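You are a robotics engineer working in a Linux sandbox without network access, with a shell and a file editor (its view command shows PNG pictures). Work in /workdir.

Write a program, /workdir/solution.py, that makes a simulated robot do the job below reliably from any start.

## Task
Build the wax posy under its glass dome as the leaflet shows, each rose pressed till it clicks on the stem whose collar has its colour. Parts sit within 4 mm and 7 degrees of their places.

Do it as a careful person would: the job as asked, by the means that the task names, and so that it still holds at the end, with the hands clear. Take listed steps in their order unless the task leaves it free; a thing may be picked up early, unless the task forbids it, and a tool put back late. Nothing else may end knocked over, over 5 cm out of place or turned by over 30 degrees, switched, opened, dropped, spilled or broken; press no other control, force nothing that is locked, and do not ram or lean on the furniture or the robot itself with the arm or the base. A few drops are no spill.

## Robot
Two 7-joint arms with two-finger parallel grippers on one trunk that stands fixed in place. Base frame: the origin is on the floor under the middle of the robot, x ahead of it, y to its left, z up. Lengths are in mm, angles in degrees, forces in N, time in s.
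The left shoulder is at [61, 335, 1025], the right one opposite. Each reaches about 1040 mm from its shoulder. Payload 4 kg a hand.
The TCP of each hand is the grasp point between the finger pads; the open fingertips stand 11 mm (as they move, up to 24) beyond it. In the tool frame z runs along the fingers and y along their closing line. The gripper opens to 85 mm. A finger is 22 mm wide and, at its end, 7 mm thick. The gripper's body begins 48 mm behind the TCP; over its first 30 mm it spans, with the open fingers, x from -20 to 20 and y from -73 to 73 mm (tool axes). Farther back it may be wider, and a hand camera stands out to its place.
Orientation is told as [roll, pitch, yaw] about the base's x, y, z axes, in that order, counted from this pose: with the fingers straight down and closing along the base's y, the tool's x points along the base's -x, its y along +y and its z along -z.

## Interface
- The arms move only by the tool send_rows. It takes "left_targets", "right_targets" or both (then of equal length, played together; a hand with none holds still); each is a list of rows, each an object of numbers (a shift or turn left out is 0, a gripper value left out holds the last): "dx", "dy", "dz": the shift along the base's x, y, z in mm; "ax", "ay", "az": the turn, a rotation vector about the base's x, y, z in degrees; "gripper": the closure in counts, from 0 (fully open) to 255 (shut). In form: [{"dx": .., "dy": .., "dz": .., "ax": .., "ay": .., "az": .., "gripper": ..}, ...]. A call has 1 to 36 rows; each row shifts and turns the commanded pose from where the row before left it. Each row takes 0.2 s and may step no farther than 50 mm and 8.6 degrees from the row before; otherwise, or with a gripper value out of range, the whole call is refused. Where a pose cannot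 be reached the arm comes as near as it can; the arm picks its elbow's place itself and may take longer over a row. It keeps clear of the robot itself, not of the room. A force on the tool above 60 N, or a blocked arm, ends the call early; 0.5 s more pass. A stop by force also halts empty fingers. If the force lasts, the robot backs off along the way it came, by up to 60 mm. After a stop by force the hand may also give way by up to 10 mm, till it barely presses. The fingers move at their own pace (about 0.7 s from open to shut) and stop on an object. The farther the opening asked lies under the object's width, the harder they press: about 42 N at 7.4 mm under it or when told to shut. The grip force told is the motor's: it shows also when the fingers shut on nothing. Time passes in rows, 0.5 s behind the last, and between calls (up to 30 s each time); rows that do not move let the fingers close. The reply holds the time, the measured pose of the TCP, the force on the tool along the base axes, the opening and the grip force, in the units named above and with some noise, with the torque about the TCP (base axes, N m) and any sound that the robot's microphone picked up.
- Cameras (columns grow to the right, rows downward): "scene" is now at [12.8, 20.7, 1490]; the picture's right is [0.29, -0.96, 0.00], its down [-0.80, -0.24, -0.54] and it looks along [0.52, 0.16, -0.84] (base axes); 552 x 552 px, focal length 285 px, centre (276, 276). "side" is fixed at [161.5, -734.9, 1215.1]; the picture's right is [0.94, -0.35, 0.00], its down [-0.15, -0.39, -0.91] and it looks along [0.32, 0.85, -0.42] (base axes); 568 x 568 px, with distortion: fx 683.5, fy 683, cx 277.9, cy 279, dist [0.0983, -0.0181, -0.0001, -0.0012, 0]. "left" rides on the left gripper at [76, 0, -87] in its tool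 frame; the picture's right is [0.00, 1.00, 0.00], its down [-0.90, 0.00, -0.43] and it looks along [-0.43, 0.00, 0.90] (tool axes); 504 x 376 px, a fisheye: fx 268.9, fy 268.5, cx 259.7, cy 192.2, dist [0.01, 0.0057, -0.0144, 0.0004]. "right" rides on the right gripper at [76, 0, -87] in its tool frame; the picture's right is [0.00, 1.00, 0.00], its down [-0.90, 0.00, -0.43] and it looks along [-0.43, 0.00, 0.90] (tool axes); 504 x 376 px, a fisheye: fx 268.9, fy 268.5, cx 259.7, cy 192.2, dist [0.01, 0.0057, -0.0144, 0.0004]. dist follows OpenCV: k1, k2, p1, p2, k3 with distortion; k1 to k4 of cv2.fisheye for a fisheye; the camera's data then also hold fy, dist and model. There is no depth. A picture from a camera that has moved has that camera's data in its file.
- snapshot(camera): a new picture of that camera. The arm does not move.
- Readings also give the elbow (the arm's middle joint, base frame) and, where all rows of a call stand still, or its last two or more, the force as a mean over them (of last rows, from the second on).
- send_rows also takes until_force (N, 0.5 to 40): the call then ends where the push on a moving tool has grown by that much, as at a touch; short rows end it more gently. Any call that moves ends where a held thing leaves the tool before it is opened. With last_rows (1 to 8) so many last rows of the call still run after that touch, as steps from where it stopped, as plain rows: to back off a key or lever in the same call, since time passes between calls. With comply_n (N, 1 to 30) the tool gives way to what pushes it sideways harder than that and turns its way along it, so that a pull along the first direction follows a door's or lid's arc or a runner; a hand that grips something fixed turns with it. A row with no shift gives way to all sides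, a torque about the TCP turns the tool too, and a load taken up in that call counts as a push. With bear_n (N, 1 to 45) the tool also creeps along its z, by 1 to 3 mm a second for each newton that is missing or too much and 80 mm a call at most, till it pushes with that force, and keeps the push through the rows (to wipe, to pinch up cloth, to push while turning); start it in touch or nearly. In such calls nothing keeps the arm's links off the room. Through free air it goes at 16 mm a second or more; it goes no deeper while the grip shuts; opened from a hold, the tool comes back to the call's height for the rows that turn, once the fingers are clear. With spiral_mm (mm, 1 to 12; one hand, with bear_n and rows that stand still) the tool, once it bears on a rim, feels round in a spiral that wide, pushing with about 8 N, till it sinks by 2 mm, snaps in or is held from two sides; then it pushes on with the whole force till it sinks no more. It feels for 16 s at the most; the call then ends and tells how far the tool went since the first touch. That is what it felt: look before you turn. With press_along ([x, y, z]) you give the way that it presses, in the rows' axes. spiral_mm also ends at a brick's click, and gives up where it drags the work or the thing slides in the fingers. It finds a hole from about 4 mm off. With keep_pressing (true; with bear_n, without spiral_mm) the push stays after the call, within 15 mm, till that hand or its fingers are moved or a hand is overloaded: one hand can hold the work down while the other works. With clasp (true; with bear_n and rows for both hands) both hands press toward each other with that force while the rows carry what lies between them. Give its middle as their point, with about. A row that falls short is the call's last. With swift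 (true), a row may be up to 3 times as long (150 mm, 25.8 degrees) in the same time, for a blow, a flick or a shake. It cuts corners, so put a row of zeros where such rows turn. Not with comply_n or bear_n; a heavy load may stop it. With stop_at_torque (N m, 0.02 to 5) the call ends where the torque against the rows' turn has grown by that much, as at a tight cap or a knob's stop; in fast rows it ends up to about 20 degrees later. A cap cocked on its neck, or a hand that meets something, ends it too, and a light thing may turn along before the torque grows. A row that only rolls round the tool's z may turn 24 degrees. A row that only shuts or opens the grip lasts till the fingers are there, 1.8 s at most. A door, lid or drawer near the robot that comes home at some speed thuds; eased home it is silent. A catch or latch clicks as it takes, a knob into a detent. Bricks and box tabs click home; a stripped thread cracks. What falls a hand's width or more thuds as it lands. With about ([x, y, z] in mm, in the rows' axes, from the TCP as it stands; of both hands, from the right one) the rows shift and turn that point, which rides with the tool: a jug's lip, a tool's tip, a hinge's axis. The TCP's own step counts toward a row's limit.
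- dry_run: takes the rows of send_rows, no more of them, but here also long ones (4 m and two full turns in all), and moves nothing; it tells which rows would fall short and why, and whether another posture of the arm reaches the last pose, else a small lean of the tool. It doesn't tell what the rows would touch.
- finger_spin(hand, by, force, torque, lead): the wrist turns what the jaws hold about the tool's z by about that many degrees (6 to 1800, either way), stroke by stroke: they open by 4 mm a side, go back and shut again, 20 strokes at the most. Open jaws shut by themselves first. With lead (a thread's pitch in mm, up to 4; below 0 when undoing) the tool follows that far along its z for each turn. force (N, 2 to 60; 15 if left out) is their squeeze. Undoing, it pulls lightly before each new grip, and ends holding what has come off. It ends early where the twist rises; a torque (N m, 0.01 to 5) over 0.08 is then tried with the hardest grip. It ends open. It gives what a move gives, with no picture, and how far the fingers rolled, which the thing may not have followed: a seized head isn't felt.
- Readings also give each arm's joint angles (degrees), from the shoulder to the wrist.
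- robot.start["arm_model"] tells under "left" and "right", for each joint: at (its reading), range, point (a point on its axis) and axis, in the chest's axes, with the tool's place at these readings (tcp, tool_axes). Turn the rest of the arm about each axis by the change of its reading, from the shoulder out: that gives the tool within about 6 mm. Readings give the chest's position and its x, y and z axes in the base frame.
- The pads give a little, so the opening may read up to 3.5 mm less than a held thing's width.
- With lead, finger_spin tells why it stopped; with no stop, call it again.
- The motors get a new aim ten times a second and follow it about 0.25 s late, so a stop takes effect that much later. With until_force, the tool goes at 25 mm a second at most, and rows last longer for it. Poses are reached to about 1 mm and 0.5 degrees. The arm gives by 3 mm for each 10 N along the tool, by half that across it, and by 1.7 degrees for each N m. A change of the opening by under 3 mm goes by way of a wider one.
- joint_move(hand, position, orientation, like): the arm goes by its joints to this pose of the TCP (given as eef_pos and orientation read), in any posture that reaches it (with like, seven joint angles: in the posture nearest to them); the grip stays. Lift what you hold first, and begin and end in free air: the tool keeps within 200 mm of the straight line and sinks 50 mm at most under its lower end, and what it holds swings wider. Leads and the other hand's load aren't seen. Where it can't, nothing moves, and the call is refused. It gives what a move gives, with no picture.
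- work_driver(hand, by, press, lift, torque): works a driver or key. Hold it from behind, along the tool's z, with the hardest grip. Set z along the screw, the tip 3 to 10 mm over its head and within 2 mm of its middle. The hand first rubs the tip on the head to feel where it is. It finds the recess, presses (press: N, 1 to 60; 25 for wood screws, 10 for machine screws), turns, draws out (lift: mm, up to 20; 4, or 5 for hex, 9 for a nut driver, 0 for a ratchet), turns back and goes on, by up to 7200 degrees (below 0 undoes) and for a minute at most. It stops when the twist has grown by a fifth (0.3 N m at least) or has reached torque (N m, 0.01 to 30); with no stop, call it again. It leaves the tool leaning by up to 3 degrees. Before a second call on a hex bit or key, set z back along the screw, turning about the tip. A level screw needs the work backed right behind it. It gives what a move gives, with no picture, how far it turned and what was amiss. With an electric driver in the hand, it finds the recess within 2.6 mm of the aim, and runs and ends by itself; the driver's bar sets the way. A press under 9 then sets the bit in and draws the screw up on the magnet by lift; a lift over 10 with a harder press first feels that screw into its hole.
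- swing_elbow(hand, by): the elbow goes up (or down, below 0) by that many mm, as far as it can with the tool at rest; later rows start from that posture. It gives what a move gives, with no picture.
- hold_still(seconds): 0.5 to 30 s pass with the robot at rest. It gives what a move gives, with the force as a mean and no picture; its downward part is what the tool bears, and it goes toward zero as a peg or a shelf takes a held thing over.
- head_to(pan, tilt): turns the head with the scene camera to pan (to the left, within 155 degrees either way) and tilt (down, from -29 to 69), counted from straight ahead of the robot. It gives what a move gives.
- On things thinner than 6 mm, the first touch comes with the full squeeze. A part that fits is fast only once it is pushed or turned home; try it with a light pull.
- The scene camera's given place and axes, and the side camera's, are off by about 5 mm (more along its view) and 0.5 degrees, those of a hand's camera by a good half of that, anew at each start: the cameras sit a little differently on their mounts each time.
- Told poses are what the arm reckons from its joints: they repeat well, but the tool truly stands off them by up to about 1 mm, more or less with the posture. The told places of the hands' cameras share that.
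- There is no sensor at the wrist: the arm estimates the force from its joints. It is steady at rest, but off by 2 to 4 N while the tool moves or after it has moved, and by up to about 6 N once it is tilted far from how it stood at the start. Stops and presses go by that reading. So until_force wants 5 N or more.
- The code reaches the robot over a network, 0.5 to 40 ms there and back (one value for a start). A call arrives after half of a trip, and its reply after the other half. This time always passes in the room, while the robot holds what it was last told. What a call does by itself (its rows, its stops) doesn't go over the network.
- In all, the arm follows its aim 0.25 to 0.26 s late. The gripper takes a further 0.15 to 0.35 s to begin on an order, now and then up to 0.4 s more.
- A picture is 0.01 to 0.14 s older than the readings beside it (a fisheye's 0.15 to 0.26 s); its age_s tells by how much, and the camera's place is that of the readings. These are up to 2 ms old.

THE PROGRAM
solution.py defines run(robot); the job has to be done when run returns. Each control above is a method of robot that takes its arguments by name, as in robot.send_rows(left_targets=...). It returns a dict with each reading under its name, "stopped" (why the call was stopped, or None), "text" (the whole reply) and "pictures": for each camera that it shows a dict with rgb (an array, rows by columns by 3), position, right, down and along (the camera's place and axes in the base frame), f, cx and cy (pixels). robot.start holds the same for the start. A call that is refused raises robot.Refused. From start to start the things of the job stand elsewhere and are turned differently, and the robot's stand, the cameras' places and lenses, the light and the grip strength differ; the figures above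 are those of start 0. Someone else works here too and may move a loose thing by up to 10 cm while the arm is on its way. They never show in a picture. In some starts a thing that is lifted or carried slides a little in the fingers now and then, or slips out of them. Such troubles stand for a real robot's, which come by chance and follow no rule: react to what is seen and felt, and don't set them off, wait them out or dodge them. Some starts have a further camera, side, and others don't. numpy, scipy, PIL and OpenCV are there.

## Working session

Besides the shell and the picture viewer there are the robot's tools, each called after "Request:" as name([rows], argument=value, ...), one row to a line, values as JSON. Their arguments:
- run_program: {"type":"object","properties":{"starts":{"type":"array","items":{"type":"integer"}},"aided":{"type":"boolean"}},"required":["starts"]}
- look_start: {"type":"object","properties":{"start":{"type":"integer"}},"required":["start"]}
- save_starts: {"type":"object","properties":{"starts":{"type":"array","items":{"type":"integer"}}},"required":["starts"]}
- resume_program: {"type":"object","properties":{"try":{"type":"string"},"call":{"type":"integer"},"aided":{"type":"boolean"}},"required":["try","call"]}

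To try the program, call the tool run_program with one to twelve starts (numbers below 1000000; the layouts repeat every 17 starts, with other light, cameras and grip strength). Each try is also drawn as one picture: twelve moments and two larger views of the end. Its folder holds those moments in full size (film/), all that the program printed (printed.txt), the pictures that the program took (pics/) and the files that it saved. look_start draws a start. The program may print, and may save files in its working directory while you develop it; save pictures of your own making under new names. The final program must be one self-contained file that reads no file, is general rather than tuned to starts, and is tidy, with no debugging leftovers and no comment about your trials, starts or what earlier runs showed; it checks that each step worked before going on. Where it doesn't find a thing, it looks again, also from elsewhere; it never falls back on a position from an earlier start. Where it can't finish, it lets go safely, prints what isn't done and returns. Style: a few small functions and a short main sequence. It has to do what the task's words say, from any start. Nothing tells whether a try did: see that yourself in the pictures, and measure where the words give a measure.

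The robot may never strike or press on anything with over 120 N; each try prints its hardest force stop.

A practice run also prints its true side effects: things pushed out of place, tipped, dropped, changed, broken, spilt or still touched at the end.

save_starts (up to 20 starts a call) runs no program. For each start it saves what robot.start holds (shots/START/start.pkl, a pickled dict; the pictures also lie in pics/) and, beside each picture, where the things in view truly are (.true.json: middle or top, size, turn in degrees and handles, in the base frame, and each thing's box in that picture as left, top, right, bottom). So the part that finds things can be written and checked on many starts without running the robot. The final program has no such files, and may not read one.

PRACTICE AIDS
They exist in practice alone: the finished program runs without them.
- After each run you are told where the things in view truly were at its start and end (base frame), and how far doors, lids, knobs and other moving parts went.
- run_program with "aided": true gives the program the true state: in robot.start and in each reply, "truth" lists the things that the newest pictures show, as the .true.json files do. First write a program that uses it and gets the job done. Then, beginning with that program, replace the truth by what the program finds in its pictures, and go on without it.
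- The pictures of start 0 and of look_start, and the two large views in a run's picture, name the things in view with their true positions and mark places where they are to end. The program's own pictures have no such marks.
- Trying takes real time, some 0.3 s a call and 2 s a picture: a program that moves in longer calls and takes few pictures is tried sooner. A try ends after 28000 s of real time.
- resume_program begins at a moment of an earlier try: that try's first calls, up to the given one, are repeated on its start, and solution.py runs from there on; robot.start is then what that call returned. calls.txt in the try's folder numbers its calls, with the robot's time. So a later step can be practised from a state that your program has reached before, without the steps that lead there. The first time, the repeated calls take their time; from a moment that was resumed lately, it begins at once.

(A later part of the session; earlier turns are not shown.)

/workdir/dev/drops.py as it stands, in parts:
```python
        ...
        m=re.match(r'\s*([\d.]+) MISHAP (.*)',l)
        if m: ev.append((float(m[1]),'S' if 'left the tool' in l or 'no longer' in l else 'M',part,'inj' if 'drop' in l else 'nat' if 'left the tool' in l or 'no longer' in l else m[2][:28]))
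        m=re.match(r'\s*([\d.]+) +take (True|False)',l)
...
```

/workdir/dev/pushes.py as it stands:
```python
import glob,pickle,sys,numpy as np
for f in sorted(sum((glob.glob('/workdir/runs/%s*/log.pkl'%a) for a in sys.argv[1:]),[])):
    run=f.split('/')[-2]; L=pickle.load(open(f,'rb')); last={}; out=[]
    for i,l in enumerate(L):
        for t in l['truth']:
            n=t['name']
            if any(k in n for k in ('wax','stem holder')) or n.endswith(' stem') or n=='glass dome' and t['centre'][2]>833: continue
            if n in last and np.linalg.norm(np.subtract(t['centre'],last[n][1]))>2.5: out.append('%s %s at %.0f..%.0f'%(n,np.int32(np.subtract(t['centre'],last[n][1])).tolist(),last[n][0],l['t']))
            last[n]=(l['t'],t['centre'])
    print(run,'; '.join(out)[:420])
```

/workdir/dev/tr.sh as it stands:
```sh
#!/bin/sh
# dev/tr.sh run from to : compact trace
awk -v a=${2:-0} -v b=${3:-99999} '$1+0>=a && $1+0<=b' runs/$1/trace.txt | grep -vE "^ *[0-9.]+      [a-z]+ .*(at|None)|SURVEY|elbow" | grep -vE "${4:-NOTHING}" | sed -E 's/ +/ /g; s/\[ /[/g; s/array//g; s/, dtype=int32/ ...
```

Request:
run_program(starts=[54,51,53,55,56,57,58,59,60,62,63,66], aided=true)

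```text
start 54: the program ran to its end; ended at 1413 s after 1218 calls; force stops 0; side effects: none; picture: runs/024_start54/film.png
truly, at the start (base frame, mm): green stem holder middle [446.0, 239.0, 756.0], turned 47.0 degrees; short stem middle [614.0, -61.0, 771.0], turned -90.0 degrees; medium stem middle [614.0, -141.0, 777.0], turned -90.0 degrees; long stem middle [614.0, -101.0, 784.0], turned -90.0 degrees; tall stem middle [615.0, -181.0, 798.0], turned -90.0 degrees; wax leaf middle [470.0, 35.0, 743.0], turned 117.0 degrees; wax leaf middle [478.0, 141.0, 743.0], turned -11.0 degrees; wax leaf middle [809.0, -286.0, 740.0], turned -174.0 degrees; glass dome middle [629.0, 332.0, 831.0], turned -141.0 degrees; yellow wax rose middle [464.0, -110.0, 767.0], turned 133.0 degrees; red wax rose middle [535.0, -249.0, 757.0], turned -126.0 degrees; pink wax rose middle [601.0, -262.0, 757.0], turned 174.0 degrees; white wax rose middle [679.0, -256.0, 757.0], turned -69.0 degrees; rose rest middle [518.0, -132.0, 749.0], turned -92.0 degrees; stem rest middle [614.0, -121.0, 752.0], turned -90.0 degrees; walnut base middle [600.0, 50.0, 753.0], turned -90.0 degrees
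truly, at the end (base frame, mm): green stem holder middle [599.0, 49.0, 774.0], turned 33.0 degrees; short stem middle [587.0, 24.0, 785.0], turned -71.0 degrees; medium stem middle [584.0, 74.0, 791.0], turned -101.0 degrees; long stem middle [628.0, 51.0, 798.0], turned -140.0 degrees; tall stem middle [600.0, 50.0, 812.0], turned -26.0 degrees; wax leaf middle [621.0, 16.0, 787.0], turned -147.0 degrees; wax leaf middle [618.0, 85.0, 787.0], turned -27.0 degrees; wax leaf middle [560.0, 47.0, 787.0], turned 93.0 degrees; glass dome middle [601.0, 50.0, 849.0], turned 158.0 degrees; yellow wax rose middle [588.0, 25.0, 815.0], turned -62.0 degrees; red wax rose middle [584.0, 74.0, 828.0], turned 67.0 degrees; pink wax rose middle [628.0, 51.0, 841.0], turned -111.0 degrees; white wax rose middle [600.0, 49.0, 870.0], turned -15.0 degrees; red collar middle [480.0, 570.0, 747.0], turned -76.0 degrees; black centring cap middle [575.0, 545.0, 748.0], turned -99.0 degrees; brass wick pin middle [670.0, 567.0, 807.0], turned -90.0 degrees
Looking round again, as the holder is no longer held.
Looking round again, as the pink stem is no longer held.
Looking round again, as the pink stem is no longer held.
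Looking round again, as the red rose is no longer held.
The posy stands under its dome.
t=1413

start 51: the program ran to its end; ended at 2412 s after 2296 calls; force stops 0; side effects: none; picture: runs/024_start51/film.png
truly, at the start (base frame, mm): green stem holder middle [296.0, 169.0, 756.0], turned -112.0 degrees; short stem middle [459.0, -21.0, 771.0], turned -90.0 degrees; medium stem middle [459.0, -101.0, 777.0], turned -90.0 degrees; long stem middle [459.0, -61.0, 784.0], turned -90.0 degrees; tall stem middle [459.0, -141.0, 798.0], turned -90.0 degrees; wax leaf middle [614.0, -176.0, 743.0], turned -28.0 degrees; wax leaf middle [298.0, -172.0, 743.0], turned 12.0 degrees; wax leaf middle [334.0, -186.0, 743.0], turned 94.0 degrees; glass dome middle [400.0, 353.0, 831.0], turned 123.0 degrees; yellow wax rose middle [499.0, -200.0, 757.0], turned -104.0 degrees; red wax rose middle [334.0, 13.0, 757.0], turned -61.0 degrees; pink wax rose middle [344.0, -129.0, 767.0], turned 18.0 degrees; white wax rose middle [368.0, -63.0, 767.0], turned 138.0 degrees; leaflet middle [634.0, 70.0, 888.0], turned -90.0 degrees; walnut base middle [450.0, 100.0, 753.0], turned -90.0 degrees; stem rest middle [459.0, -81.0, 752.0], turned -90.0 degrees
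truly, at the end (base frame, mm): green stem holder middle [449.0, 101.0, 774.0], turned 144.0 degrees; short stem middle [432.0, 78.0, 785.0], turned -51.0 degrees; medium stem middle [438.0, 129.0, 792.0], turned -116.0 degrees; long stem middle [478.0, 98.0, 798.0], turned -67.0 degrees; tall stem middle [449.0, 101.0, 812.0], turned -76.0 degrees; wax leaf middle [410.0, 105.0, 787.0], turned 84.0 degrees; wax leaf middle [465.0, 65.0, 787.0], turned -156.0 degrees; wax leaf middle [473.0, 133.0, 787.0], turned -36.0 degrees; glass dome middle [451.0, 101.0, 849.0], turned 123.0 degrees; yellow wax rose middle [432.0, 80.0, 815.0], turned 69.0 degrees; red wax rose middle [439.0, 131.0, 828.0], turned 42.0 degrees; pink wax rose middle [478.0, 98.0, 841.0], turned 3.0 degrees; white wax rose middle [449.0, 102.0, 870.0], turned 138.0 degrees; brass wick pin middle [520.0, 618.0, 807.0], turned -91.0 degrees; black centring cap middle [425.0, 595.0, 748.0], turned -99.0 degrees; red collar middle [330.0, 620.0, 747.0], turned -76.0 degrees
Looking round again, as the leaf is no longer held.
Looking round again, as the red rose is no longer held.
Looking round again, as the left arm fell short.
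Looking round again, as the left arm fell short.
Looking round again, as the red rose does not go in.
Looking round again, as the red rose does not go in.
Looking round again, as the red rose is no longer held.
Looking round again, as the red rose does not go in.
The posy stands under its dome.
t=2412

start 53: the program ran to its end; ended at 949 s after 811 calls; force stops 0; side effects: none; picture: runs/024_start53/film.png
truly, at the start (base frame, mm): green stem holder middle [419.0, 199.0, 756.0], turned -180.0 degrees; short stem middle [560.0, -85.0, 771.0], turned -90.0 degrees; medium stem middle [560.0, -165.0, 777.0], turned -90.0 degrees; long stem middle [560.0, -125.0, 784.0], turned -90.0 degrees; tall stem middle [560.0, -205.0, 798.0], turned -90.0 degrees; wax leaf middle [611.0, -275.0, 743.0], turned -132.0 degrees; wax leaf middle [643.0, -228.0, 743.0], turned 21.0 degrees; wax leaf middle [431.0, 93.0, 743.0], turned -15.0 degrees; glass dome middle [570.0, 217.0, 831.0], turned 164.0 degrees; yellow wax rose middle [454.0, -274.0, 757.0], turned 13.0 degrees; red wax rose middle [459.0, -190.0, 767.0], turned 50.0 degrees; pink wax rose middle [418.0, -34.0, 757.0], turned -164.0 degrees; white wax rose middle [377.0, -159.0, 757.0], turned 8.0 degrees; walnut base middle [550.0, 50.0, 753.0], turned -90.0 degrees; rose rest middle [459.0, -172.0, 749.0], turned -98.0 degrees; leaflet middle [739.0, 38.0, 888.0], turned -91.0 degrees
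truly, at the end (base frame, mm): green stem holder middle [550.0, 51.0, 774.0], turned 151.0 degrees; short stem middle [535.0, 25.0, 785.0], turned -103.0 degrees; medium stem middle [533.0, 76.0, 792.0], turned 122.0 degrees; long stem middle [578.0, 53.0, 798.0], turned -97.0 degrees; tall stem middle [550.0, 51.0, 812.0], turned -29.0 degrees; wax leaf middle [570.0, 17.0, 787.0], turned -149.0 degrees; wax leaf middle [510.0, 50.0, 787.0], turned 91.0 degrees; wax leaf middle [569.0, 86.0, 787.0], turned -29.0 degrees; glass dome middle [551.0, 51.0, 849.0], turned 164.0 degrees; yellow wax rose middle [536.0, 25.0, 815.0], turned -152.0 degrees; red wax rose middle [531.0, 77.0, 828.0], turned 36.0 degrees; pink wax rose middle [578.0, 54.0, 841.0], turned 46.0 degrees; white wax rose middle [550.0, 51.0, 870.0], turned 83.0 degrees; red collar middle [430.0, 570.0, 747.0], turned -76.0 degrees; black centring cap middle [525.0, 545.0, 748.0], turned -99.0 degrees; brass wick pin middle [620.0, 567.0, 807.0], turned -90.0 degrees
Looking round again, as the pink stem is no longer held.
The posy stands under its dome.
t=949

start 55: the program ran to its end; ended at 1403 s after 1252 calls; force stops 0; side effects: none; picture: runs/024_start55/film.png
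truly, at the start (base frame, mm): green stem holder middle [372.0, 193.0, 756.0], turned -99.0 degrees; short stem middle [464.0, -64.0, 771.0], turned -97.0 degrees; medium stem middle [454.0, -144.0, 777.0], turned -97.0 degrees; long stem middle [459.0, -104.0, 784.0], turned -97.0 degrees; tall stem middle [449.0, -183.0, 798.0], turned -97.0 degrees; wax leaf middle [485.0, -257.0, 743.0], turned 74.0 degrees; wax leaf middle [648.0, -268.0, 743.0], turned -118.0 degrees; wax leaf middle [392.0, -213.0, 743.0], turned 7.0 degrees; glass dome middle [455.0, 348.0, 831.0], turned -127.0 degrees; yellow wax rose middle [298.0, -244.0, 757.0], turned 100.0 degrees; red wax rose middle [332.0, -27.0, 757.0], turned 130.0 degrees; pink wax rose middle [333.0, -171.0, 767.0], turned 85.0 degrees; white wax rose middle [317.0, 47.0, 757.0], turned -129.0 degrees; leaflet middle [639.0, 2.0, 888.0], turned -91.0 degrees; walnut base middle [450.0, 50.0, 753.0], turned -90.0 degrees; leaf rest middle [525.0, -135.0, 751.0], turned -90.0 degrees
truly, at the end (base frame, mm): green stem holder middle [449.0, 50.0, 774.0], turned -88.0 degrees; short stem middle [436.0, 25.0, 785.0], turned -111.0 degrees; medium stem middle [435.0, 75.0, 791.0], turned 115.0 degrees; long stem middle [477.0, 51.0, 798.0], turned -110.0 degrees; tall stem middle [449.0, 51.0, 812.0], turned -94.0 degrees; wax leaf middle [410.0, 49.0, 787.0], turned 92.0 degrees; wax leaf middle [468.0, 85.0, 787.0], turned -28.0 degrees; wax leaf middle [470.0, 16.0, 787.0], turned -148.0 degrees; glass dome middle [450.0, 51.0, 849.0], turned -122.0 degrees; yellow wax rose middle [436.0, 25.0, 815.0], turned 26.0 degrees; red wax rose middle [435.0, 75.0, 828.0], turned 119.0 degrees; pink wax rose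 middle [474.0, 51.0, 841.0], turned 22.0 degrees; white wax rose middle [449.0, 53.0, 870.0], turned 144.0 degrees; brass wick pin middle [520.0, 567.0, 807.0], turned -90.0 degrees; black centring cap middle [425.0, 545.0, 748.0], turned -99.0 degrees; red collar middle [330.0, 570.0, 747.0], turned -76.0 degrees
Looking round again, as the red rose is no longer held.
Looking round again, as the red rose does not go in.
The posy stands under its dome.
t=1403

start 56: the program ran to its end; ended at 1131 s after 968 calls; force stops 0; side effects: none; picture: runs/024_start56/film.png
truly, at the start (base frame, mm): green stem holder middle [323.0, 362.0, 756.0], turned 96.0 degrees; short stem middle [470.0, -16.0, 771.0], turned -90.0 degrees; medium stem middle [470.0, -96.0, 777.0], turned -90.0 degrees; long stem middle [470.0, -56.0, 784.0], turned -90.0 degrees; tall stem middle [470.0, -136.0, 798.0], turned -90.0 degrees; wax leaf middle [316.0, 248.0, 743.0], turned 44.0 degrees; wax leaf middle [372.0, 18.0, 743.0], turned 15.0 degrees; wax leaf middle [505.0, -190.0, 743.0], turned 36.0 degrees; glass dome middle [464.0, 315.0, 831.0], turned -100.0 degrees; yellow wax rose middle [381.0, -187.0, 757.0], turned 43.0 degrees; red wax rose middle [285.0, -204.0, 757.0], turned 50.0 degrees; pink wax rose middle [377.0, -87.0, 767.0], turned 60.0 degrees; white wax rose middle [309.0, 29.0, 757.0], turned 118.0 degrees; leaflet middle [635.0, 94.0, 888.0], turned -90.0 degrees; stem rest middle [470.0, -76.0, 752.0], turned -90.0 degrees; rose rest middle [361.0, -87.0, 749.0], turned -90.0 degrees
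truly, at the end (base frame, mm): green stem holder middle [449.0, 100.0, 774.0], turned 29.0 degrees; short stem middle [434.0, 75.0, 785.0], turned -118.0 degrees; medium stem middle [436.0, 125.0, 791.0], turned -121.0 degrees; long stem middle [477.0, 100.0, 798.0], turned -61.0 degrees; tall stem middle [450.0, 100.0, 812.0], turned -79.0 degrees; wax leaf middle [410.0, 101.0, 787.0], turned 89.0 degrees; wax leaf middle [469.0, 65.0, 787.0], turned -151.0 degrees; wax leaf middle [470.0, 134.0, 787.0], turned -31.0 degrees; glass dome middle [450.0, 101.0, 849.0], turned -102.0 degrees; yellow wax rose middle [434.0, 75.0, 815.0], turned -121.0 degrees; red wax rose middle [436.0, 125.0, 828.0], turned -58.0 degrees; pink wax rose middle [475.0, 101.0, 841.0], turned 119.0 degrees; white wax rose middle [450.0, 101.0, 870.0], turned 124.0 degrees; brass wick pin middle [520.0, 617.0, 807.0], turned -90.0 degrees; black centring cap middle [425.0, 595.0, 748.0], turned -99.0 degrees; red collar middle [330.0, 620.0, 747.0], turned -76.0 degrees
Looking round again, as the leaf is no longer held.
Looking round again, as the red rose is no longer held.
The posy stands under its dome.
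t=1131

start 57: the program ran to its end; ended at 994 s after 822 calls; force stops 0; side effects: none; picture: runs/024_start57/film.png
truly, at the start (base frame, mm): green stem holder middle [329.0, 318.0, 756.0], turned 56.0 degrees; short stem middle [456.0, -70.0, 771.0], turned -95.0 degrees; medium stem middle [449.0, -149.0, 777.0], turned -95.0 degrees; long stem middle [452.0, -109.0, 784.0], turned -95.0 degrees; tall stem middle [446.0, -189.0, 798.0], turned -95.0 degrees; wax leaf middle [533.0, -234.0, 743.0], turned 120.0 degrees; wax leaf middle [431.0, -257.0, 743.0], turned -145.0 degrees; wax leaf middle [509.0, -108.0, 748.0], turned 95.0 degrees; glass dome middle [478.0, 236.0, 831.0], turned -96.0 degrees; yellow wax rose middle [342.0, -272.0, 757.0], turned -20.0 degrees; red wax rose middle [330.0, 154.0, 757.0], turned 149.0 degrees; pink wax rose middle [488.0, -264.0, 757.0], turned -105.0 degrees; white wax rose middle [329.0, 54.0, 757.0], turned 146.0 degrees; leaflet middle [630.0, 59.0, 888.0], turned -90.0 degrees; walnut base middle [450.0, 50.0, 753.0], turned -90.0 degrees; leaf rest middle [525.0, -135.0, 751.0], turned -90.0 degrees
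truly, at the end (base frame, mm): green stem holder middle [449.0, 50.0, 774.0], turned 27.0 degrees; short stem middle [434.0, 25.0, 785.0], turned -128.0 degrees; medium stem middle [436.0, 76.0, 791.0], turned -129.0 degrees; long stem middle [478.0, 50.0, 798.0], turned -68.0 degrees; tall stem middle [450.0, 51.0, 812.0], turned -82.0 degrees; wax leaf middle [410.0, 52.0, 787.0], turned 87.0 degrees; wax leaf middle [468.0, 15.0, 787.0], turned -153.0 degrees; wax leaf middle [471.0, 83.0, 787.0], turned -33.0 degrees; glass dome middle [450.0, 51.0, 849.0], turned -97.0 degrees; yellow wax rose middle [434.0, 25.0, 815.0], turned -168.0 degrees; red wax rose middle [436.0, 76.0, 828.0], turned 165.0 degrees; pink wax rose middle [477.0, 53.0, 841.0], turned -30.0 degrees; white wax rose middle [450.0, 53.0, 870.0], turned 161.0 degrees; brass wick pin middle [520.0, 567.0, 807.0], turned -90.0 degrees; black centring cap middle [425.0, 545.0, 748.0], turned -99.0 degrees; red collar middle [330.0, 570.0, 747.0], turned -76.0 degrees
Looking round again, as the holder is no longer held.
The posy stands under its dome.
t=994

start 58: the program ran to its end; ended at 1172 s after 960 calls; force stops 0; side effects: none; picture: runs/024_start58/film.png
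truly, at the start (base frame, mm): green stem holder middle [344.0, 327.0, 756.0], turned 86.0 degrees; short stem middle [449.0, -35.0, 771.0], turned -90.0 degrees; medium stem middle [449.0, -115.0, 777.0], turned -90.0 degrees; long stem middle [449.0, -75.0, 784.0], turned -90.0 degrees; tall stem middle [449.0, -155.0, 798.0], turned -90.0 degrees; wax leaf middle [289.0, 95.0, 743.0], turned 116.0 degrees; wax leaf middle [514.0, -75.0, 755.0], turned 12.0 degrees; wax leaf middle [590.0, -215.0, 743.0], turned 114.0 degrees; glass dome middle [494.0, 271.0, 831.0], turned -96.0 degrees; yellow wax rose middle [270.0, -1.0, 757.0], turned -105.0 degrees; red wax rose middle [338.0, 21.0, 757.0], turned -10.0 degrees; pink wax rose middle [429.0, -220.0, 757.0], turned 0.0 degrees; white wax rose middle [312.0, -196.0, 757.0], turned -42.0 degrees; stem rest middle [449.0, -95.0, 752.0], turned -90.0 degrees; leaf rest middle [525.0, -73.0, 751.0], turned -84.0 degrees; leaflet middle [634.0, 70.0, 888.0], turned -90.0 degrees
truly, at the end (base frame, mm): green stem holder middle [450.0, 100.0, 774.0], turned 31.0 degrees; short stem middle [436.0, 75.0, 785.0], turned -104.0 degrees; medium stem middle [434.0, 125.0, 791.0], turned 121.0 degrees; long stem middle [479.0, 101.0, 798.0], turned -105.0 degrees; tall stem middle [450.0, 100.0, 812.0], turned -91.0 degrees; wax leaf middle [410.0, 99.0, 787.0], turned 91.0 degrees; wax leaf middle [469.0, 135.0, 787.0], turned -29.0 degrees; wax leaf middle [470.0, 66.0, 787.0], turned -149.0 degrees; glass dome middle [450.0, 101.0, 849.0], turned -96.0 degrees; yellow wax rose middle [436.0, 75.0, 815.0], turned -178.0 degrees; red wax rose middle [434.0, 125.0, 828.0], turned -55.0 degrees; pink wax rose middle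 [479.0, 101.0, 841.0], turned 1.0 degrees; white wax rose middle [450.0, 100.0, 870.0], turned -87.0 degrees; brass wick pin middle [520.0, 617.0, 807.0], turned -90.0 degrees; black centring cap middle [425.0, 595.0, 748.0], turned -99.0 degrees; red collar middle [330.0, 620.0, 747.0], turned -76.0 degrees
Looking round again, as the holder is no longer held.
The posy stands under its dome.
t=1172

start 59: the program ran to its end; ended at 1883 s after 1137 calls; force stops 0; side effects: none; picture: runs/024_start59/film.png
truly, at the start (base frame, mm): green stem holder middle [361.0, 39.0, 756.0], turned -2.0 degrees; short stem middle [512.0, -86.0, 771.0], turned -88.0 degrees; medium stem middle [516.0, -166.0, 777.0], turned -88.0 degrees; long stem middle [514.0, -126.0, 784.0], turned -88.0 degrees; tall stem middle [517.0, -206.0, 798.0], turned -88.0 degrees; wax leaf middle [436.0, -56.0, 743.0], turned 92.0 degrees; wax leaf middle [450.0, -256.0, 743.0], turned 53.0 degrees; wax leaf middle [618.0, -95.0, 752.0], turned 35.0 degrees; glass dome middle [504.0, 286.0, 831.0], turned -94.0 degrees; yellow wax rose middle [409.0, -252.0, 757.0], turned 108.0 degrees; red wax rose middle [325.0, -203.0, 757.0], turned 9.0 degrees; pink wax rose middle [539.0, -274.0, 757.0], turned -163.0 degrees; white wax rose middle [337.0, -109.0, 757.0], turned 139.0 degrees; walnut base middle [500.0, 50.0, 753.0], turned -90.0 degrees; rose rest middle [400.0, -140.0, 749.0], turned -90.0 degrees; leaflet middle [686.0, 35.0, 888.0], turned -90.0 degrees
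truly, at the end (base frame, mm): green stem holder middle [501.0, 49.0, 774.0], turned -89.0 degrees; short stem middle [512.0, -86.0, 771.0], turned -88.0 degrees; medium stem middle [516.0, -166.0, 777.0], turned -88.0 degrees; long stem middle [514.0, -126.0, 784.0], turned -88.0 degrees; tall stem middle [517.0, -206.0, 798.0], turned -88.0 degrees; wax leaf middle [521.0, 15.0, 787.0], turned -149.0 degrees; wax leaf middle [508.0, 35.0, 788.0], turned -155.0 degrees; wax leaf middle [618.0, -95.0, 752.0], turned 35.0 degrees; glass dome middle [504.0, 286.0, 831.0], turned -94.0 degrees; yellow wax rose middle [409.0, -252.0, 757.0], turned 108.0 degrees; red wax rose middle [325.0, -203.0, 757.0], turned 9.0 degrees; pink wax rose middle [539.0, -274.0, 757.0], turned -163.0 degrees; white wax rose middle [337.0, -109.0, 757.0], turned 139.0 degrees; red collar middle [380.0, 570.0, 747.0], turned -76.0 degrees; brass wick pin middle [570.0, 567.0, 807.0], turned -90.0 degrees; black centring cap middle [475.0, 545.0, 748.0], turned -99.0 degrees
Looking round again, as the leaf is no longer held.
Looking round again, as the leaf is no longer held.
Not done: leaf, leaf, yellow stem, red stem, pink stem, white stem, yellow rose, red rose, pink rose, white rose, dome
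t=1883

start 60: the program ran to its end; ended at 1107 s after 961 calls; force stops 0; side effects: none; picture: runs/024_start60/film.png
truly, at the start (base frame, mm): green stem holder middle [400.0, 187.0, 756.0], turned 69.0 degrees; short stem middle [562.0, -76.0, 771.0], turned -88.0 degrees; medium stem middle [565.0, -156.0, 777.0], turned -88.0 degrees; long stem middle [563.0, -116.0, 784.0], turned -88.0 degrees; tall stem middle [566.0, -196.0, 798.0], turned -88.0 degrees; wax leaf middle [657.0, -46.0, 743.0], turned -65.0 degrees; wax leaf middle [651.0, -100.0, 748.0], turned -28.0 degrees; wax leaf middle [623.0, -219.0, 747.0], turned 17.0 degrees; glass dome middle [558.0, 248.0, 831.0], turned 105.0 degrees; yellow wax rose middle [551.0, -274.0, 757.0], turned 39.0 degrees; red wax rose middle [454.0, -241.0, 757.0], turned 2.0 degrees; pink wax rose middle [390.0, -43.0, 757.0], turned 89.0 degrees; white wax rose middle [490.0, -67.0, 754.0], turned 39.0 degrees; walnut base middle [550.0, 50.0, 753.0], turned -90.0 degrees; stem rest middle [564.0, -136.0, 752.0], turned -88.0 degrees; leaflet middle [738.0, 18.0, 888.0], turned -89.0 degrees
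truly, at the end (base frame, mm): green stem holder middle [550.0, 51.0, 774.0], turned 33.0 degrees; short stem middle [537.0, 25.0, 785.0], turned -101.0 degrees; medium stem middle [533.0, 76.0, 792.0], turned 111.0 degrees; long stem middle [580.0, 52.0, 798.0], turned -116.0 degrees; tall stem middle [550.0, 52.0, 812.0], turned -97.0 degrees; wax leaf middle [567.0, 87.0, 787.0], turned -27.0 degrees; wax leaf middle [510.0, 49.0, 787.0], turned 93.0 degrees; wax leaf middle [572.0, 18.0, 787.0], turned -147.0 degrees; glass dome middle [550.0, 50.0, 849.0], turned 105.0 degrees; yellow wax rose middle [537.0, 25.0, 815.0], turned 39.0 degrees; red wax rose middle [530.0, 76.0, 828.0], turned -8.0 degrees; pink wax rose middle [582.0, 52.0, 841.0], turned 134.0 degrees; white wax rose middle [550.0, 52.0, 870.0], turned 40.0 degrees; red collar middle [430.0, 570.0, 747.0], turned -76.0 degrees; black centring cap middle [525.0, 545.0, 748.0], turned -99.0 degrees; mould foot middle [550.0, 690.0, 754.0], turned -90.0 degrees
Looking round again, as the red rose is no longer held.
The posy stands under its dome.
t=1107

start 62: the program ran to its end; ended at 745 s after 681 calls; force stops 0; side effects: none; picture: runs/024_start62/film.png
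truly, at the start (base frame, mm): green stem holder middle [426.0, 131.0, 756.0], turned -89.0 degrees; short stem middle [539.0, -176.0, 771.0], turned -84.0 degrees; medium stem middle [548.0, -255.0, 777.0], turned -84.0 degrees; long stem middle [544.0, -215.0, 784.0], turned -84.0 degrees; tall stem middle [553.0, -295.0, 798.0], turned -84.0 degrees; wax leaf middle [416.0, -66.0, 743.0], turned 124.0 degrees; wax leaf middle [440.0, -370.0, 743.0], turned -136.0 degrees; wax leaf middle [508.0, -367.0, 743.0], turned -105.0 degrees; glass dome middle [598.0, 110.0, 831.0], turned 89.0 degrees; yellow wax rose middle [396.0, 39.0, 757.0], turned -102.0 degrees; red wax rose middle [395.0, -111.0, 757.0], turned 159.0 degrees; pink wax rose middle [455.0, -250.0, 767.0], turned -76.0 degrees; white wax rose middle [472.0, -174.0, 757.0], turned -48.0 degrees; rose rest middle [429.0, -242.0, 749.0], turned -88.0 degrees; stem rest middle [546.0, -235.0, 752.0], turned -84.0 degrees; walnut base middle [550.0, -50.0, 753.0], turned -90.0 degrees
truly, at the end (base frame, mm): green stem holder middle [550.0, -51.0, 774.0], turned -91.0 degrees; short stem middle [535.0, -75.0, 785.0], turned -84.0 degrees; medium stem middle [535.0, -25.0, 792.0], turned 111.0 degrees; long stem middle [580.0, -50.0, 798.0], turned -99.0 degrees; tall stem middle [550.0, -50.0, 812.0], turned -83.0 degrees; wax leaf middle [571.0, -17.0, 787.0], turned -31.0 degrees; wax leaf middle [569.0, -86.0, 787.0], turned -151.0 degrees; wax leaf middle [511.0, -50.0, 787.0], turned 89.0 degrees; glass dome middle [551.0, -49.0, 849.0], turned 28.0 degrees; yellow wax rose middle [535.0, -75.0, 815.0], turned -148.0 degrees; red wax rose middle [533.0, -23.0, 828.0], turned 129.0 degrees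; pink wax rose middle [581.0, -47.0, 841.0], turned -71.0 degrees; white wax rose middle [550.0, -48.0, 870.0], turned -77.0 degrees; red collar middle [430.0, 470.0, 747.0], turned -76.0 degrees; clear mould half middle [462.0, 733.0, 782.0], turned -78.0 degrees; mould foot middle [550.0, 590.0, 754.0], turned -90.0 degrees
The posy stands under its dome.
t=745

start 63: the program ran to its end; ended at 925 s after 828 calls; force stops 0; side effects: none; picture: runs/024_start63/film.png
truly, at the start (base frame, mm): green stem holder middle [343.0, 193.0, 756.0], turned -85.0 degrees; short stem middle [460.0, -85.0, 771.0], turned -90.0 degrees; medium stem middle [460.0, -165.0, 777.0], turned -90.0 degrees; long stem middle [460.0, -125.0, 784.0], turned -90.0 degrees; tall stem middle [460.0, -205.0, 798.0], turned -90.0 degrees; wax leaf middle [415.0, 175.0, 743.0], turned 115.0 degrees; wax leaf middle [486.0, 184.0, 743.0], turned -20.0 degrees; wax leaf middle [633.0, -220.0, 743.0], turned 1.0 degrees; glass dome middle [473.0, 384.0, 831.0], turned -143.0 degrees; yellow wax rose middle [286.0, -120.0, 755.0], turned 161.0 degrees; red wax rose middle [375.0, -62.0, 757.0], turned 85.0 degrees; pink wax rose middle [351.0, -246.0, 757.0], turned -122.0 degrees; white wax rose middle [312.0, 68.0, 757.0], turned -93.0 degrees; leaf rest middle [525.0, -135.0, 751.0], turned -90.0 degrees; stem rest middle [460.0, -145.0, 752.0], turned -90.0 degrees; leaflet middle [629.0, 57.0, 888.0], turned -89.0 degrees
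truly, at the end (base frame, mm): green stem holder middle [450.0, 51.0, 774.0], turned -90.0 degrees; short stem middle [436.0, 27.0, 785.0], turned 179.0 degrees; medium stem middle [436.0, 77.0, 791.0], turned 120.0 degrees; long stem middle [479.0, 51.0, 798.0], turned -106.0 degrees; tall stem middle [451.0, 51.0, 812.0], turned -89.0 degrees; wax leaf middle [411.0, 51.0, 787.0], turned 90.0 degrees; wax leaf middle [471.0, 86.0, 787.0], turned -30.0 degrees; wax leaf middle [470.0, 17.0, 787.0], turned -150.0 degrees; glass dome middle [451.0, 51.0, 849.0], turned -143.0 degrees; yellow wax rose middle [436.0, 26.0, 815.0], turned 34.0 degrees; red wax rose middle [436.0, 77.0, 828.0], turned 160.0 degrees; pink wax rose middle [479.0, 52.0, 841.0], turned 148.0 degrees; white wax rose middle [453.0, 50.0, 870.0], turned -49.0 degrees; brass wick pin middle [520.0, 567.0, 807.0], turned -90.0 degrees; black centring cap middle [425.0, 545.0, 748.0], turned -99.0 degrees; red collar middle [330.0, 570.0, 747.0], turned -76.0 degrees
The posy stands under its dome.
t=925

start 66: the program ran to its end; ended at 2432 s after 2011 calls; force stops 0; side effects: none; picture: runs/024_start66/film.png
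truly, at the start (base frame, mm): green stem holder middle [322.0, 308.0, 756.0], turned -82.0 degrees; short stem middle [410.0, -35.0, 771.0], turned -90.0 degrees; medium stem middle [410.0, -115.0, 777.0], turned -90.0 degrees; long stem middle [410.0, -75.0, 784.0], turned -90.0 degrees; tall stem middle [410.0, -155.0, 798.0], turned -90.0 degrees; wax leaf middle [339.0, 228.0, 743.0], turned -69.0 degrees; wax leaf middle [334.0, -229.0, 743.0], turned -86.0 degrees; wax leaf middle [469.0, -184.0, 743.0], turned 51.0 degrees; glass dome middle [480.0, 405.0, 831.0], turned -30.0 degrees; yellow wax rose middle [258.0, 181.0, 757.0], turned 107.0 degrees; red wax rose middle [246.0, 38.0, 757.0], turned 11.0 degrees; pink wax rose middle [243.0, -206.0, 757.0], turned 120.0 degrees; white wax rose middle [296.0, -139.0, 767.0], turned 11.0 degrees; leaflet middle [573.0, 79.0, 888.0], turned -90.0 degrees; leaf rest middle [475.0, -85.0, 751.0], turned -90.0 degrees; stem rest middle [410.0, -95.0, 752.0], turned -90.0 degrees
truly, at the end (base frame, mm): green stem holder middle [401.0, 99.0, 774.0], turned -90.0 degrees; short stem middle [380.0, 97.0, 768.0], turned -22.0 degrees; medium stem middle [386.0, 124.0, 791.0], turned 120.0 degrees; long stem middle [429.0, 99.0, 798.0], turned -74.0 degrees; tall stem middle [401.0, 99.0, 812.0], turned -75.0 degrees; wax leaf middle [421.0, 133.0, 787.0], turned -30.0 degrees; wax leaf middle [420.0, 64.0, 787.0], turned -150.0 degrees; wax leaf middle [361.0, 99.0, 787.0], turned 90.0 degrees; glass dome middle [480.0, 405.0, 831.0], turned -30.0 degrees; yellow wax rose middle [258.0, 181.0, 757.0], turned 107.0 degrees; red wax rose middle [246.0, 38.0, 757.0], turned 11.0 degrees; pink wax rose middle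 [243.0, -206.0, 757.0], turned 120.0 degrees; white wax rose middle [296.0, -139.0, 767.0], turned 11.0 degrees; brass wick pin middle [470.0, 617.0, 807.0], turned -90.0 degrees; black centring cap middle [375.0, 595.0, 748.0], turned -99.0 degrees; pin block middle [470.0, 615.0, 753.0], turned -90.0 degrees
Looking round again, as the leaf is no longer held.
Looking round again, as the yellow stem is no longer held.
Looking round again, as there is no way to take the yellow stem.
Looking round again, as there is no way to take the yellow stem.
Looking round again, as there is no way to take the yellow stem.
Looking round again, as there is no way to take the yellow stem.
Not done: yellow stem, yellow rose, red rose, pink rose, white rose, dome
t=2432
```

```bash
cd /workdir; sed -i "s/'inj' if 'drop' in l/'inj' if 'drop<' in l or '<drop' in l/" dev/drops.py; python3 dev/drops.py 024 | cut -c1-190 | grep -v "^$"; python3 dev/pushes.py 024 | cut -c1-200 | grep " at "
```

```text
== 024_start51 end 2404 done 13
  467 nat leaf -> [([72, 153, 3], 73)] :  lld ysd rsd psd wsd yrd rrd
  906 nat red rose -> [([-55, 73, 17], 180)] :  rrR rrd <the left arm fell short go<i> <the left arm fell short go<t> rrR rrd <the red rose does not go in > rrd <the red rose does not go in 
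 1818 nat red rose -> [([29, 148, 14], 57)] :  rrR rrd <the red rose does not go in > rrR rrd prd wrd ddd
== 024_start53 end 942 done 13
  600 nat pink stem -> [([29, 2, 58], 3)] :  wsd yrd rrd prd wrd ddd
== 024_start54 end 1406 done 13
  135 nat holder -> [([0, 0, 34], 0)] :  lld lld llR lld ysd rsd psd
  603 nat pink stem -> [([50, -192, 14], 87)] :  psR psR psR
  858 nat pink stem -> [([-138, 220, 4], 87)] :  psd wsd yrd rrd
 1080 nat red rose -> [([-54, -154, 24], 57)] :  rrR rrd prd wrd ddd
== 024_start55 end 1395 done 13
  844 nat red rose -> [([-16, 110, 17], 180)] :  rrd <the red rose does not go in > rrR rrd prd wrd ddd
== 024_start56 end 1124 done 13
  393 nat leaf -> [] :  lld llR lld ysd rsd psd wsd yrd rrd
  834 nat red rose -> [([-75, -94, 14], 57)] :  rrR rrd prd wrd ddd
== 024_start57 end 985 done 13
  139 nat holder -> [([0, 0, 34], 0)] :  llR lld llR lld llR lld ysd rsd psd wsd yrd rrd prd wrd ddd
== 024_start58 end 1166 done 13
  143 nat holder -> [([-1, 0, 34], 0)] :  lld llR lld llR! llR! llR llR lld ysd rsd psd wsd yrd rrd prd wrd ddd
== 024_start59 end 1876 done 3
  288 nat leaf -> [([-93, 121, 3], 73)] :  llR lld
  510 nat leaf -> [([20, -35, 47], 5)] :  lld! lld! llR lld lld! lld! lld! lld! llR! lld! llR! lld! lld! llR! llR! lld! llR! llR! lld! llR! llR! llR! lld! llR! llR! lld! lld! llR! lld! llR! 
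== 024_start60 end 1100 done 13
  786 nat red rose -> [([-18, 25, 89], 3)] :  rrd prd wrR wrd ddd
== 024_start62 end 737 done 13
== 024_start63 end 916 done 13
== 024_start66 end 2424 done 8
  394 nat leaf -> [([-96, -88, 3], 73)] :  llR lld ysd
  635 nat yellow stem -> [([-18, 0, 33], 109)] :  psd wsd rsd <there is no way to take the > ysd! ysd! ysR! ysR! ysd! ysd! ysd! ysd! ysd! ysd! ysd! ysd! ysd! ysd! ysR! ysR! ysd! <there is no
024_start54 stem rest [-2, -2, 0] at 721..766; leaf rest [2, 10, 0] at 721..987
024_start58 leaf rest [7, 0, 0] at 506..518; leaf rest [5, 0, 0] at 666..828
```

```bash
cd /workdir && grep -hE "INSPECT red rose|red rose 0\.|PLAN.*red rose|MISHAP" runs/024_start51/trace.txt runs/024_start55/trace.txt | sed -E 's/ +/ /g; s/\[ /[/g; s/array//g' | awk '$1>500' | cut -c1-150; grep -hE "INSPECT yellow rose|yellow rose 0\.|PLAN.*yellow rose" runs/023_start48/trace.txt | sed -E 's/ +/ /g; s/\[ /[/g; s/array//g' | cut -c1-150
```

```text
 528.9 red rose 0.99 at [333.7 13.3 757.4] tilt 0 ERR [-0.3 0.3 0.4] true tilt 0 yaw -61.0
 842.3 PLAN 13 red rose right direct cost 0.5 [338. 12.1 777.5 -195. 5.2 19.3] open 51 lean 20 cpu 0.4
 905.9 MISHAP the red rose is no longer held send<send<grip (([430.7, 127.1, 849.7, -240.6, 16.6, 9.9]), ([48, 46, 14, 78, -35, 58, -80], dtype=int32)
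 973.8 red rose 0.81 ODD at [395.4 172.9 738.9] tilt 0 ERR [0.4 -0.1 -18.1] true tilt 180 yaw -162.0
1010.2 INSPECT red rose score 0.86 at [394.8 171.9 757.4] tilt 178 ERR [-0.2 -1.1 0.4] true tilt 180 yaw -162.0 cpu 1
1021.8 PLAN 14 red rose right ROUGH cost 9.4 [390.7 174.1 766.9 -30. -15. -26. ] open 52 lean 148 cpu 4.3
1085.7 INSPECT red rose score 0.95 at [294.9 148. 754.6] tilt 60 ERR [-0.1 0. 0.6] true tilt 57 yaw 124.0 cpu 1
1085.7 PLAN 15 red rose left direct cost 7.4 [308.7 148. 769.6 0. -0. 32. ] open 51 lean 28 cpu 0.1
1177.3 MISHAP the left arm fell short go<insert<put (([431.4, 118. , 872.8, 254.8, -0.6, -1.9]), ([59, 31, 43, 108, -28, 49, -77], dtype=int32))
1179.6 MISHAP the left arm fell short go<travel<lay_down (([428. , 118.4, 877.7, 254.3, 0.9, 0.1]), ([60, 32, 44, 105, -26, 53, -78], dtype=int32))
1260.7 red rose 0.90 at [483.6 240. 754.6] tilt 60 ERR [0.6 0. 0.6] true tilt 57 yaw -148.0
1281.8 PLAN 16 red rose left ROUGH cost 3.2 [484. 247.1 774.9 90. 15. -0. ] open 52 lean 75 cpu 4.6
1332.9 INSPECT red rose score 0.90 at [579.6 415.3 754.6] tilt 60 ERR [0.6 0.3 0.6] true tilt 57 yaw -146.0 cpu 2
1332.9 PLAN 17 red rose left direct cost 1.5 [579.9 430.5 768.5 88.6 -40. 1. ] open 51 lean 20 cpu 0.1
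1450.0 MISHAP the red rose does not go in put<install_one<install (([426.3, 122.9, 861.9, 135.4, 13.6, 11.7]), ([31, 39, -2, 89, 7, 69, 7], dtype=int3
1526.7 red rose 0.99 at [339.6 209.4 757.4] tilt 0 ERR [-0.4 -0.6 0.4] true tilt 0 yaw -129.0
1526.7 PLAN 18 red rose right direct cost 0.7 [335.2 209.4 777.5 0. -0. -20. ] open 51 lean 20 cpu 0.4
1649.8 MISHAP the red rose does not go in put<install_one<install (([424.6, 122. , 860.8, -29.4, -10.5, -17.6]), ([60, 46, -1, 74, 24, 62, 76], dtype=
1737.1 red rose 0.99 at [310.2 60.8 757.4] tilt 0 ERR [0.2 -0.2 0.4] true tilt 0 yaw 7.0
1737.1 PLAN 19 red rose right direct cost 0.4 [307.1 63.9 777.5 -45. -14.1 -14.1] open 51 lean 20 cpu 0.3
1818.4 MISHAP the red rose is no longer held send<send<grip (([426.8, 123.2, 846.9, -28.8, -12.8, -15.8]), ([51, 51, -20, 69, 38, 70, 69], dtype=int32
1886.8 red rose 0.91 at [479.9 247.9 754.6] tilt 60 ERR [0.9 -0.1 0.6] true tilt 57 yaw -48.0
1902.5 PLAN 20 red rose left ROUGH cost 3.7 [486.2 245.1 774.3 150. 0. 0. ] open 51 lean 60 cpu 4.0
1957.7 INSPECT red rose score 0.93 at [549.9 355.2 754.6] tilt 60 ERR [-0.1 0.2 0.6] true tilt 57 yaw 70.0 cpu 1
1957.7 PLAN 21 red rose left direct cost 1.3 [549.7 370.5 768.5 91. -40. -0.7] open 51 lean 20 cpu 0.1
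2090.6 MISHAP the red rose does not go in put<install_one<install (([442.2, 125.5, 865.6, 120. , 11.6, 6.5]), ([34, 36, 2, 92, 5, 63, 25], dtype=int32
2176.0 red rose 0.89 at [615.5 359.2 754.6] tilt 60 ERR [0.5 0.2 0.6] true tilt 56 yaw -125.0
2197.5 PLAN 22 red rose left ROUGH cost 5.5 [620. 353.8 774.9 315. -10.6 -10.6] open 51 lean 75 cpu 5.3
2257.8 INSPECT red rose score 0.91 at [521.1 475.7 754.6] tilt 60 ERR [0.1 -0.3 0.6] true tilt 56 yaw 15.0 cpu 2
2257.8 PLAN 23 red rose left direct cost 1.7 [521.5 490.9 768.5 88.7 -40. 0.9] open 51 lean 20 cpu 0.1
 809.2 PLAN 13 red rose right direct cost 0.4 [336.7 -27.2 779.1 -195. 5.2 19.3] open 51 lean 20 cpu 0.4
 844.2 MISHAP the red rose is no longer held send<send<grip (([435.3, 78.3, 849.9, -240.3, 17.2, 10.8]), ([56, 46, 36, 85, -51, 66, -62], dtype=int32)
 913.0 red rose 0.83 ODD at [433.7 160.4 743.4] tilt 2 ERR [-0.3 0.4 -13.6] true tilt 180 yaw -60.0
 968.0 INSPECT red rose score 0.81 at [433.7 159.4 743.7] tilt 3 ERR [-0.3 -0.6 -13.3] true tilt 180 yaw -60.0 cpu 13
 968.0 PLAN 14 red rose left direct cost 2.0 [436.7 161.1 765.1 204. -7.8 15.3] open 51 lean 20 cpu 0.4
1093.4 MISHAP the red rose does not go in put<install_one<install (([433.2, 73. , 869.2, 255. , 1.8, -0.2]), ([62, 35, 41, 100, -26, 54, -85], dtype=i
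1172.3 red rose 0.84 ODD at [352. 146.9 742.4] tilt 2 ERR [-1. -0.1 -14.6] true tilt 180 yaw -142.0
1199.9 INSPECT red rose score 0.87 at [353. 146.6 756.3] tilt 179 ERR [0. -0.4 -0.7] true tilt 180 yaw -142.0 cpu 1
1199.9 PLAN 15 red rose left ROUGH cost 6.3 [346.9 140.6 763.1 45. 31.8 -31.8] open 52 lean 135 cpu 4.8
1258.2 INSPECT red rose score 0.90 at [306.8 218.2 755.2] tilt 60 ERR [-0.2 0.2 1.2] true tilt 57 yaw 111.0 cpu 1
1258.2 PLAN 16 red rose left direct cost 3.6 [306.7 203. 769. 269.6 40. -0.3] open 51 lean 20 cpu 0.1
 77.6 yellow rose 0.82 ODD at [615.9 -315.7 758.5] tilt 0 ERR [0.9 1.3 1.5] true tilt 0 yaw -58.0
 559.9 INSPECT yellow rose score 0.93 at [616.1 -316.8 758.5] tilt 0 ERR [1.1 0.2 1.5] true tilt 0 yaw -58.0 cpu 1
 559.9 PLAN 10 yellow rose right direct cost 0.5 [616.1 -312.4 778.6 -90. -20. 0. ] open 51 lean 20 cpu 0.3
 650.8 yellow rose 0.85 ODD at [639.1 -200.8 742.3] tilt 3 ERR [3.1 0.2 -15.7] true tilt 172 yaw -58.0
 675.1 INSPECT yellow rose score 0.85 at [639.7 -201.1 743.4] tilt 8 ERR [3.7 -0.1 -14.6] true tilt 172 yaw -58.0 cpu 2
 682.9 PLAN 11 yellow rose left direct cost 6.0 [632.5 -200. 764.7 -5.1 -3.7 -28. ] open 51 lean 20 cpu 0.3
 895.3 yellow rose 0.85 ODD at [513.3 116.6 741.7] tilt 5 ERR [-0.7 -0.4 -15.3] true tilt 180 yaw -143.0
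 931.7 INSPECT yellow rose score 0.88 at [513.5 116.8 757.1] tilt 178 ERR [-0.5 -0.2 0.1] true tilt 180 yaw -143.0 cpu 1
 931.7 PLAN 12 yellow rose left ROUGH cost 5.7 [508.9 109.4 763.5 60. 39. -22.5] open 51 lean 134 cpu 4.4
 984.7 INSPECT yellow rose score 0.93 at [468.5 62.5 754.9] tilt 60 ERR [-0.5 -0.5 0.9] true tilt 57 yaw 63.0 cpu 2
 984.7 PLAN 13 yellow rose left direct cost 1.7 [457.6 51.9 768.8 224.2 27.9 -28.7] open 51 lean 20 cpu 0.1
```

```bash
cd /workdir && W=175 dev/tr.sh 024_start59 470 900 'look|PLAN xx' | head -60
```

```text
 487.1 still True score 0.98/0.94 moved [0.1 1.2 -0. ] at [357.8 115.8 744.2] tilt 73 yaw 27 ERR [-0.2 1.8 1.2] tt 73 yaw 27.0
 490.0 still True score 0.98/0.94 moved [-0.4 0.3 -0. ] at [357.4 116.1 744.2] tilt 73 yaw 26 ERR [-0.6 2.1 1.2] tt 73 yaw 27.0
 493.4 take True opening 22.8 F [-0.1, 1.9, 1.5]
 506.1 refresh holder share 0.96 presence 0.81 moved [0.4 0.9 -0.4] at [500.4 50.2 773.8] tilt 0 yaw -1 ERR [0.4 0.2 -0.2] tt 0 yaw -90.0
 506.1 hold share 0.87 moved [0.7 0. 2.7] [1.2 -0.2 2.7] at [519.4 15.2 875.4] tilt 0 yaw -154 ERR [-0.6 1.2 0.4] tt 1 yaw -153.0
 508.5 refresh holder share 0.96 presence 0.82 moved [-0.3 -0. 0.4] at [500.1 50.2 774.2] tilt 0 yaw -1 ERR [0.1 0.2 0.2] tt 0 yaw -90.0
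 509.6 MISHAP the leaf is no longer held send<send<go (([511. , 29.2, 836. , -57.1, -30.6, -19.2]), ([49, 58, -13, 63, 43, 81, 49]))
 621.9 INSPECT leaf score 0.83 at [601. -90.5 775.5] tilt 64 yaw -131 ERR [-17. 4.5 23.5] tt 88 yaw 35.0 cpu 9
 643.9 INSPECT leaf score 0.93 at [618.8 -95.6 753.2] tilt 87 yaw 34 ERR [0.8 -0.6 1.2] tt 88 yaw 35.0 cpu 7
 643.9 PLAN 6 leaf right direct cost 8.6 [596. -113.9 791.2 -29.7 54.7 -13.2] open 36 lean 20 cpu 0.1
 658.8 still True score 0.73/0.83 moved [9.4 -14.9 -0. ] at [609.5 -105.3 775.5] tilt 64 yaw -124 ERR [-8.5 -10.3 23.5] tt 88 yaw 35.0
 658.8 take False opening 36.3 F [1.2, 0.5, 2.0]
 658.8 PLAN 7 leaf right direct cost 6.3 [604.8 -128.3 791.7 -27.2 52.2 -15.4] open 36 lean 28 cpu 0.1
 664.8 still True score 0.62/0.83 moved [-5.2 -2.1 -0. ] at [606.2 -107.8 775.5] tilt 64 yaw -139 ERR [-11.8 -12.8 23.5] tt 88 yaw 35.0
 664.8 take False opening 36.3 F [1.8, -0.2, 2.6]
 664.8 PLAN 8 leaf right ROUGH cost 4.4 [449.4 -253.9 768.1 -30. 0. 0. ] open 36 lean 73 cpu 54.9
 700.9 still True score 0.86/0.90 moved [-0.4 -0.4 -0. ] at [449.4 -255.5 744.2] tilt 73 yaw 53 ERR [-0.6 0.5 1.2] tt 73 yaw 53.0
 703.8 still True score 0.81/0.90 moved [-0.2 0.2 -0. ] at [449.2 -255.3 744.2] tilt 73 yaw 53 ERR [-0.8 0.7 1.2] tt 73 yaw 53.0
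 707.0 take True opening 22.8 F [1.1, -0.1, 0.5]
 722.9 feel left -0.2 of 11 xy [0.6 -0.1] steps [2.3 2.8 2.4 2.3 2.8 2.5 2.5 2.3 2.8 2.3] Fz [1 1 0]
 725.4 laid down [401.4 -37.2 838.7 -82.4 0.2 0.3]
 740.9 INSPECT leaf score 0.92 at [400.9 -38.4 744.2] tilt 73 yaw 0 ERR [-0.1 0.6 1.2] tt 73 yaw 0.0 cpu 4
 740.9 PLAN 9 leaf right direct cost 4.3 [400.7 -16.8 763.8 -269.6 -45. -0.3] open 36 lean 28 cpu 0.1
 759.0 still True score 0.98/0.92 moved [0.7 1.5 -0. ] at [401.6 -36.9 744.2] tilt 73 yaw 1 ERR [0.6 2.1 1.2] tt 73 yaw 0.0
 761.9 still True score 1.00/0.92 moved [-0.1 0.6 -0. ] at [401.4 -36.3 744.2] tilt 73 yaw -0 ERR [0.4 2.7 1.2] tt 73 yaw 0.0
 765.0 take True opening 22.8 F [0.8, 2.4, 2.6]
 778.9 refresh holder share 0.84 presence 0.92 moved [0.6 -0.3 -0.3] at [500.8 49.9 773.9] tilt 0 yaw -1 ERR [0.8 -0.1 -0.1] tt 0 yaw -90.0
 778.9 hold share 0.83 moved [1.2 0.2 3.2] [-0.1 -2.3 1.1] at [519.3 16.8 874.8] tilt 2 yaw -152 ERR [0.3 0.8 0.8] tt 0 yaw -153.0
 781.4 refresh holder share 0.88 presence 0.88 moved [-0.2 -0.1 0.4] at [500.5 49.8 774.3] tilt 0 yaw -1 ERR [0.5 -0.2 0.3] tt 0 yaw -90.0
 784.6 feel left 10.4 of 11 xy [-0.6 -0.5] steps [0.1] Fz [5]
 787.6 refresh holder share 0.85 presence 0.93 moved [0.5 -0.3 -0.3] at [501. 49.5 774. ] tilt 0 yaw -1 ERR [0. 0.5 -0. ] tt 0 yaw -91.0
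 787.6 hold share 0.83 moved [0.2 -0.1 -0.5] [0.8 7.1 1.2] at [518.9 17.5 877.9] tilt 7 yaw -152 ERR [-0.1 0.5 0.9] tt 9 yaw -152.0
 789.9 refresh holder share 0.87 presence 0.87 moved [0.2 0.3 0. ] at [501.2 49.8 774. ] tilt 0 yaw -1 ERR [0.2 0.8 -0. ] tt 0 yaw -91.0
 789.9 hold share 0.82 moved [-0.6 0.4 0.2] [0.6 1.9 0.3] at [519.4 16.7 877.6] tilt 2 yaw -151 ERR [0.4 0.7 0.6] tt 2 yaw -151.0
 792.3 refresh holder share 0.84 presence 0.86 moved [-0.1 0.1 0.4] at [501.1 49.8 774.4] tilt 0 yaw -1 ERR [0.1 0.8 0.4] tt 0 yaw -91.0
 799.9 feel left -1.9 of 11 xy [0.1 2.1] steps [12.7 0.1 0.1 0.4 0.4 0.6 10.3] Fz [16 18 6]
 803.3 refresh leaf share 0.55 presence 1.00 moved [0.5 -0.1 -0. ] at [521. 15.6 788. ] tilt 3 yaw -152 ERR [-0. 0.6 1. ] tt 4 yaw -149.0
 803.3 PLAN 10 leaf right direct cost 13.0 [599.6 -131.1 790.7 -34.5 56.3 -14.7] open 31 lean 14 cpu 44.9
 844.0 still True score 0.78/0.83 moved [5.3 -0.3 0. ] at [609.6 -107.6 775.5] tilt 64 yaw -125 ERR [-8.4 -12.6 23.5] tt 88 yaw 35.0
 844.0 take False opening 30.8 F [0.5, 1.1, 1.6]
 844.0 PLAN 11 leaf right direct cost 6.3 [604.6 -130.6 791.7 -28. 52. -16.1] open 36 lean 28 cpu 0.1
 850.6 still True score 0.61/0.83 moved [0.1 0.3 0. ] at [609.6 -107.4 775.5] tilt 64 yaw -125 ERR [-8.4 -12.4 23.5] tt 88 yaw 35.0
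 853.6 still True score 0.73/0.83 moved [-3.5 -3.3 -0. ] at [606.4 -110.8 775.5] tilt 64 yaw -127 ERR [-11.6 -15.8 23.5] tt 88 yaw 35.0
 859.8 take False opening 36.1 F [0.5, 0.9, 2.1]
```

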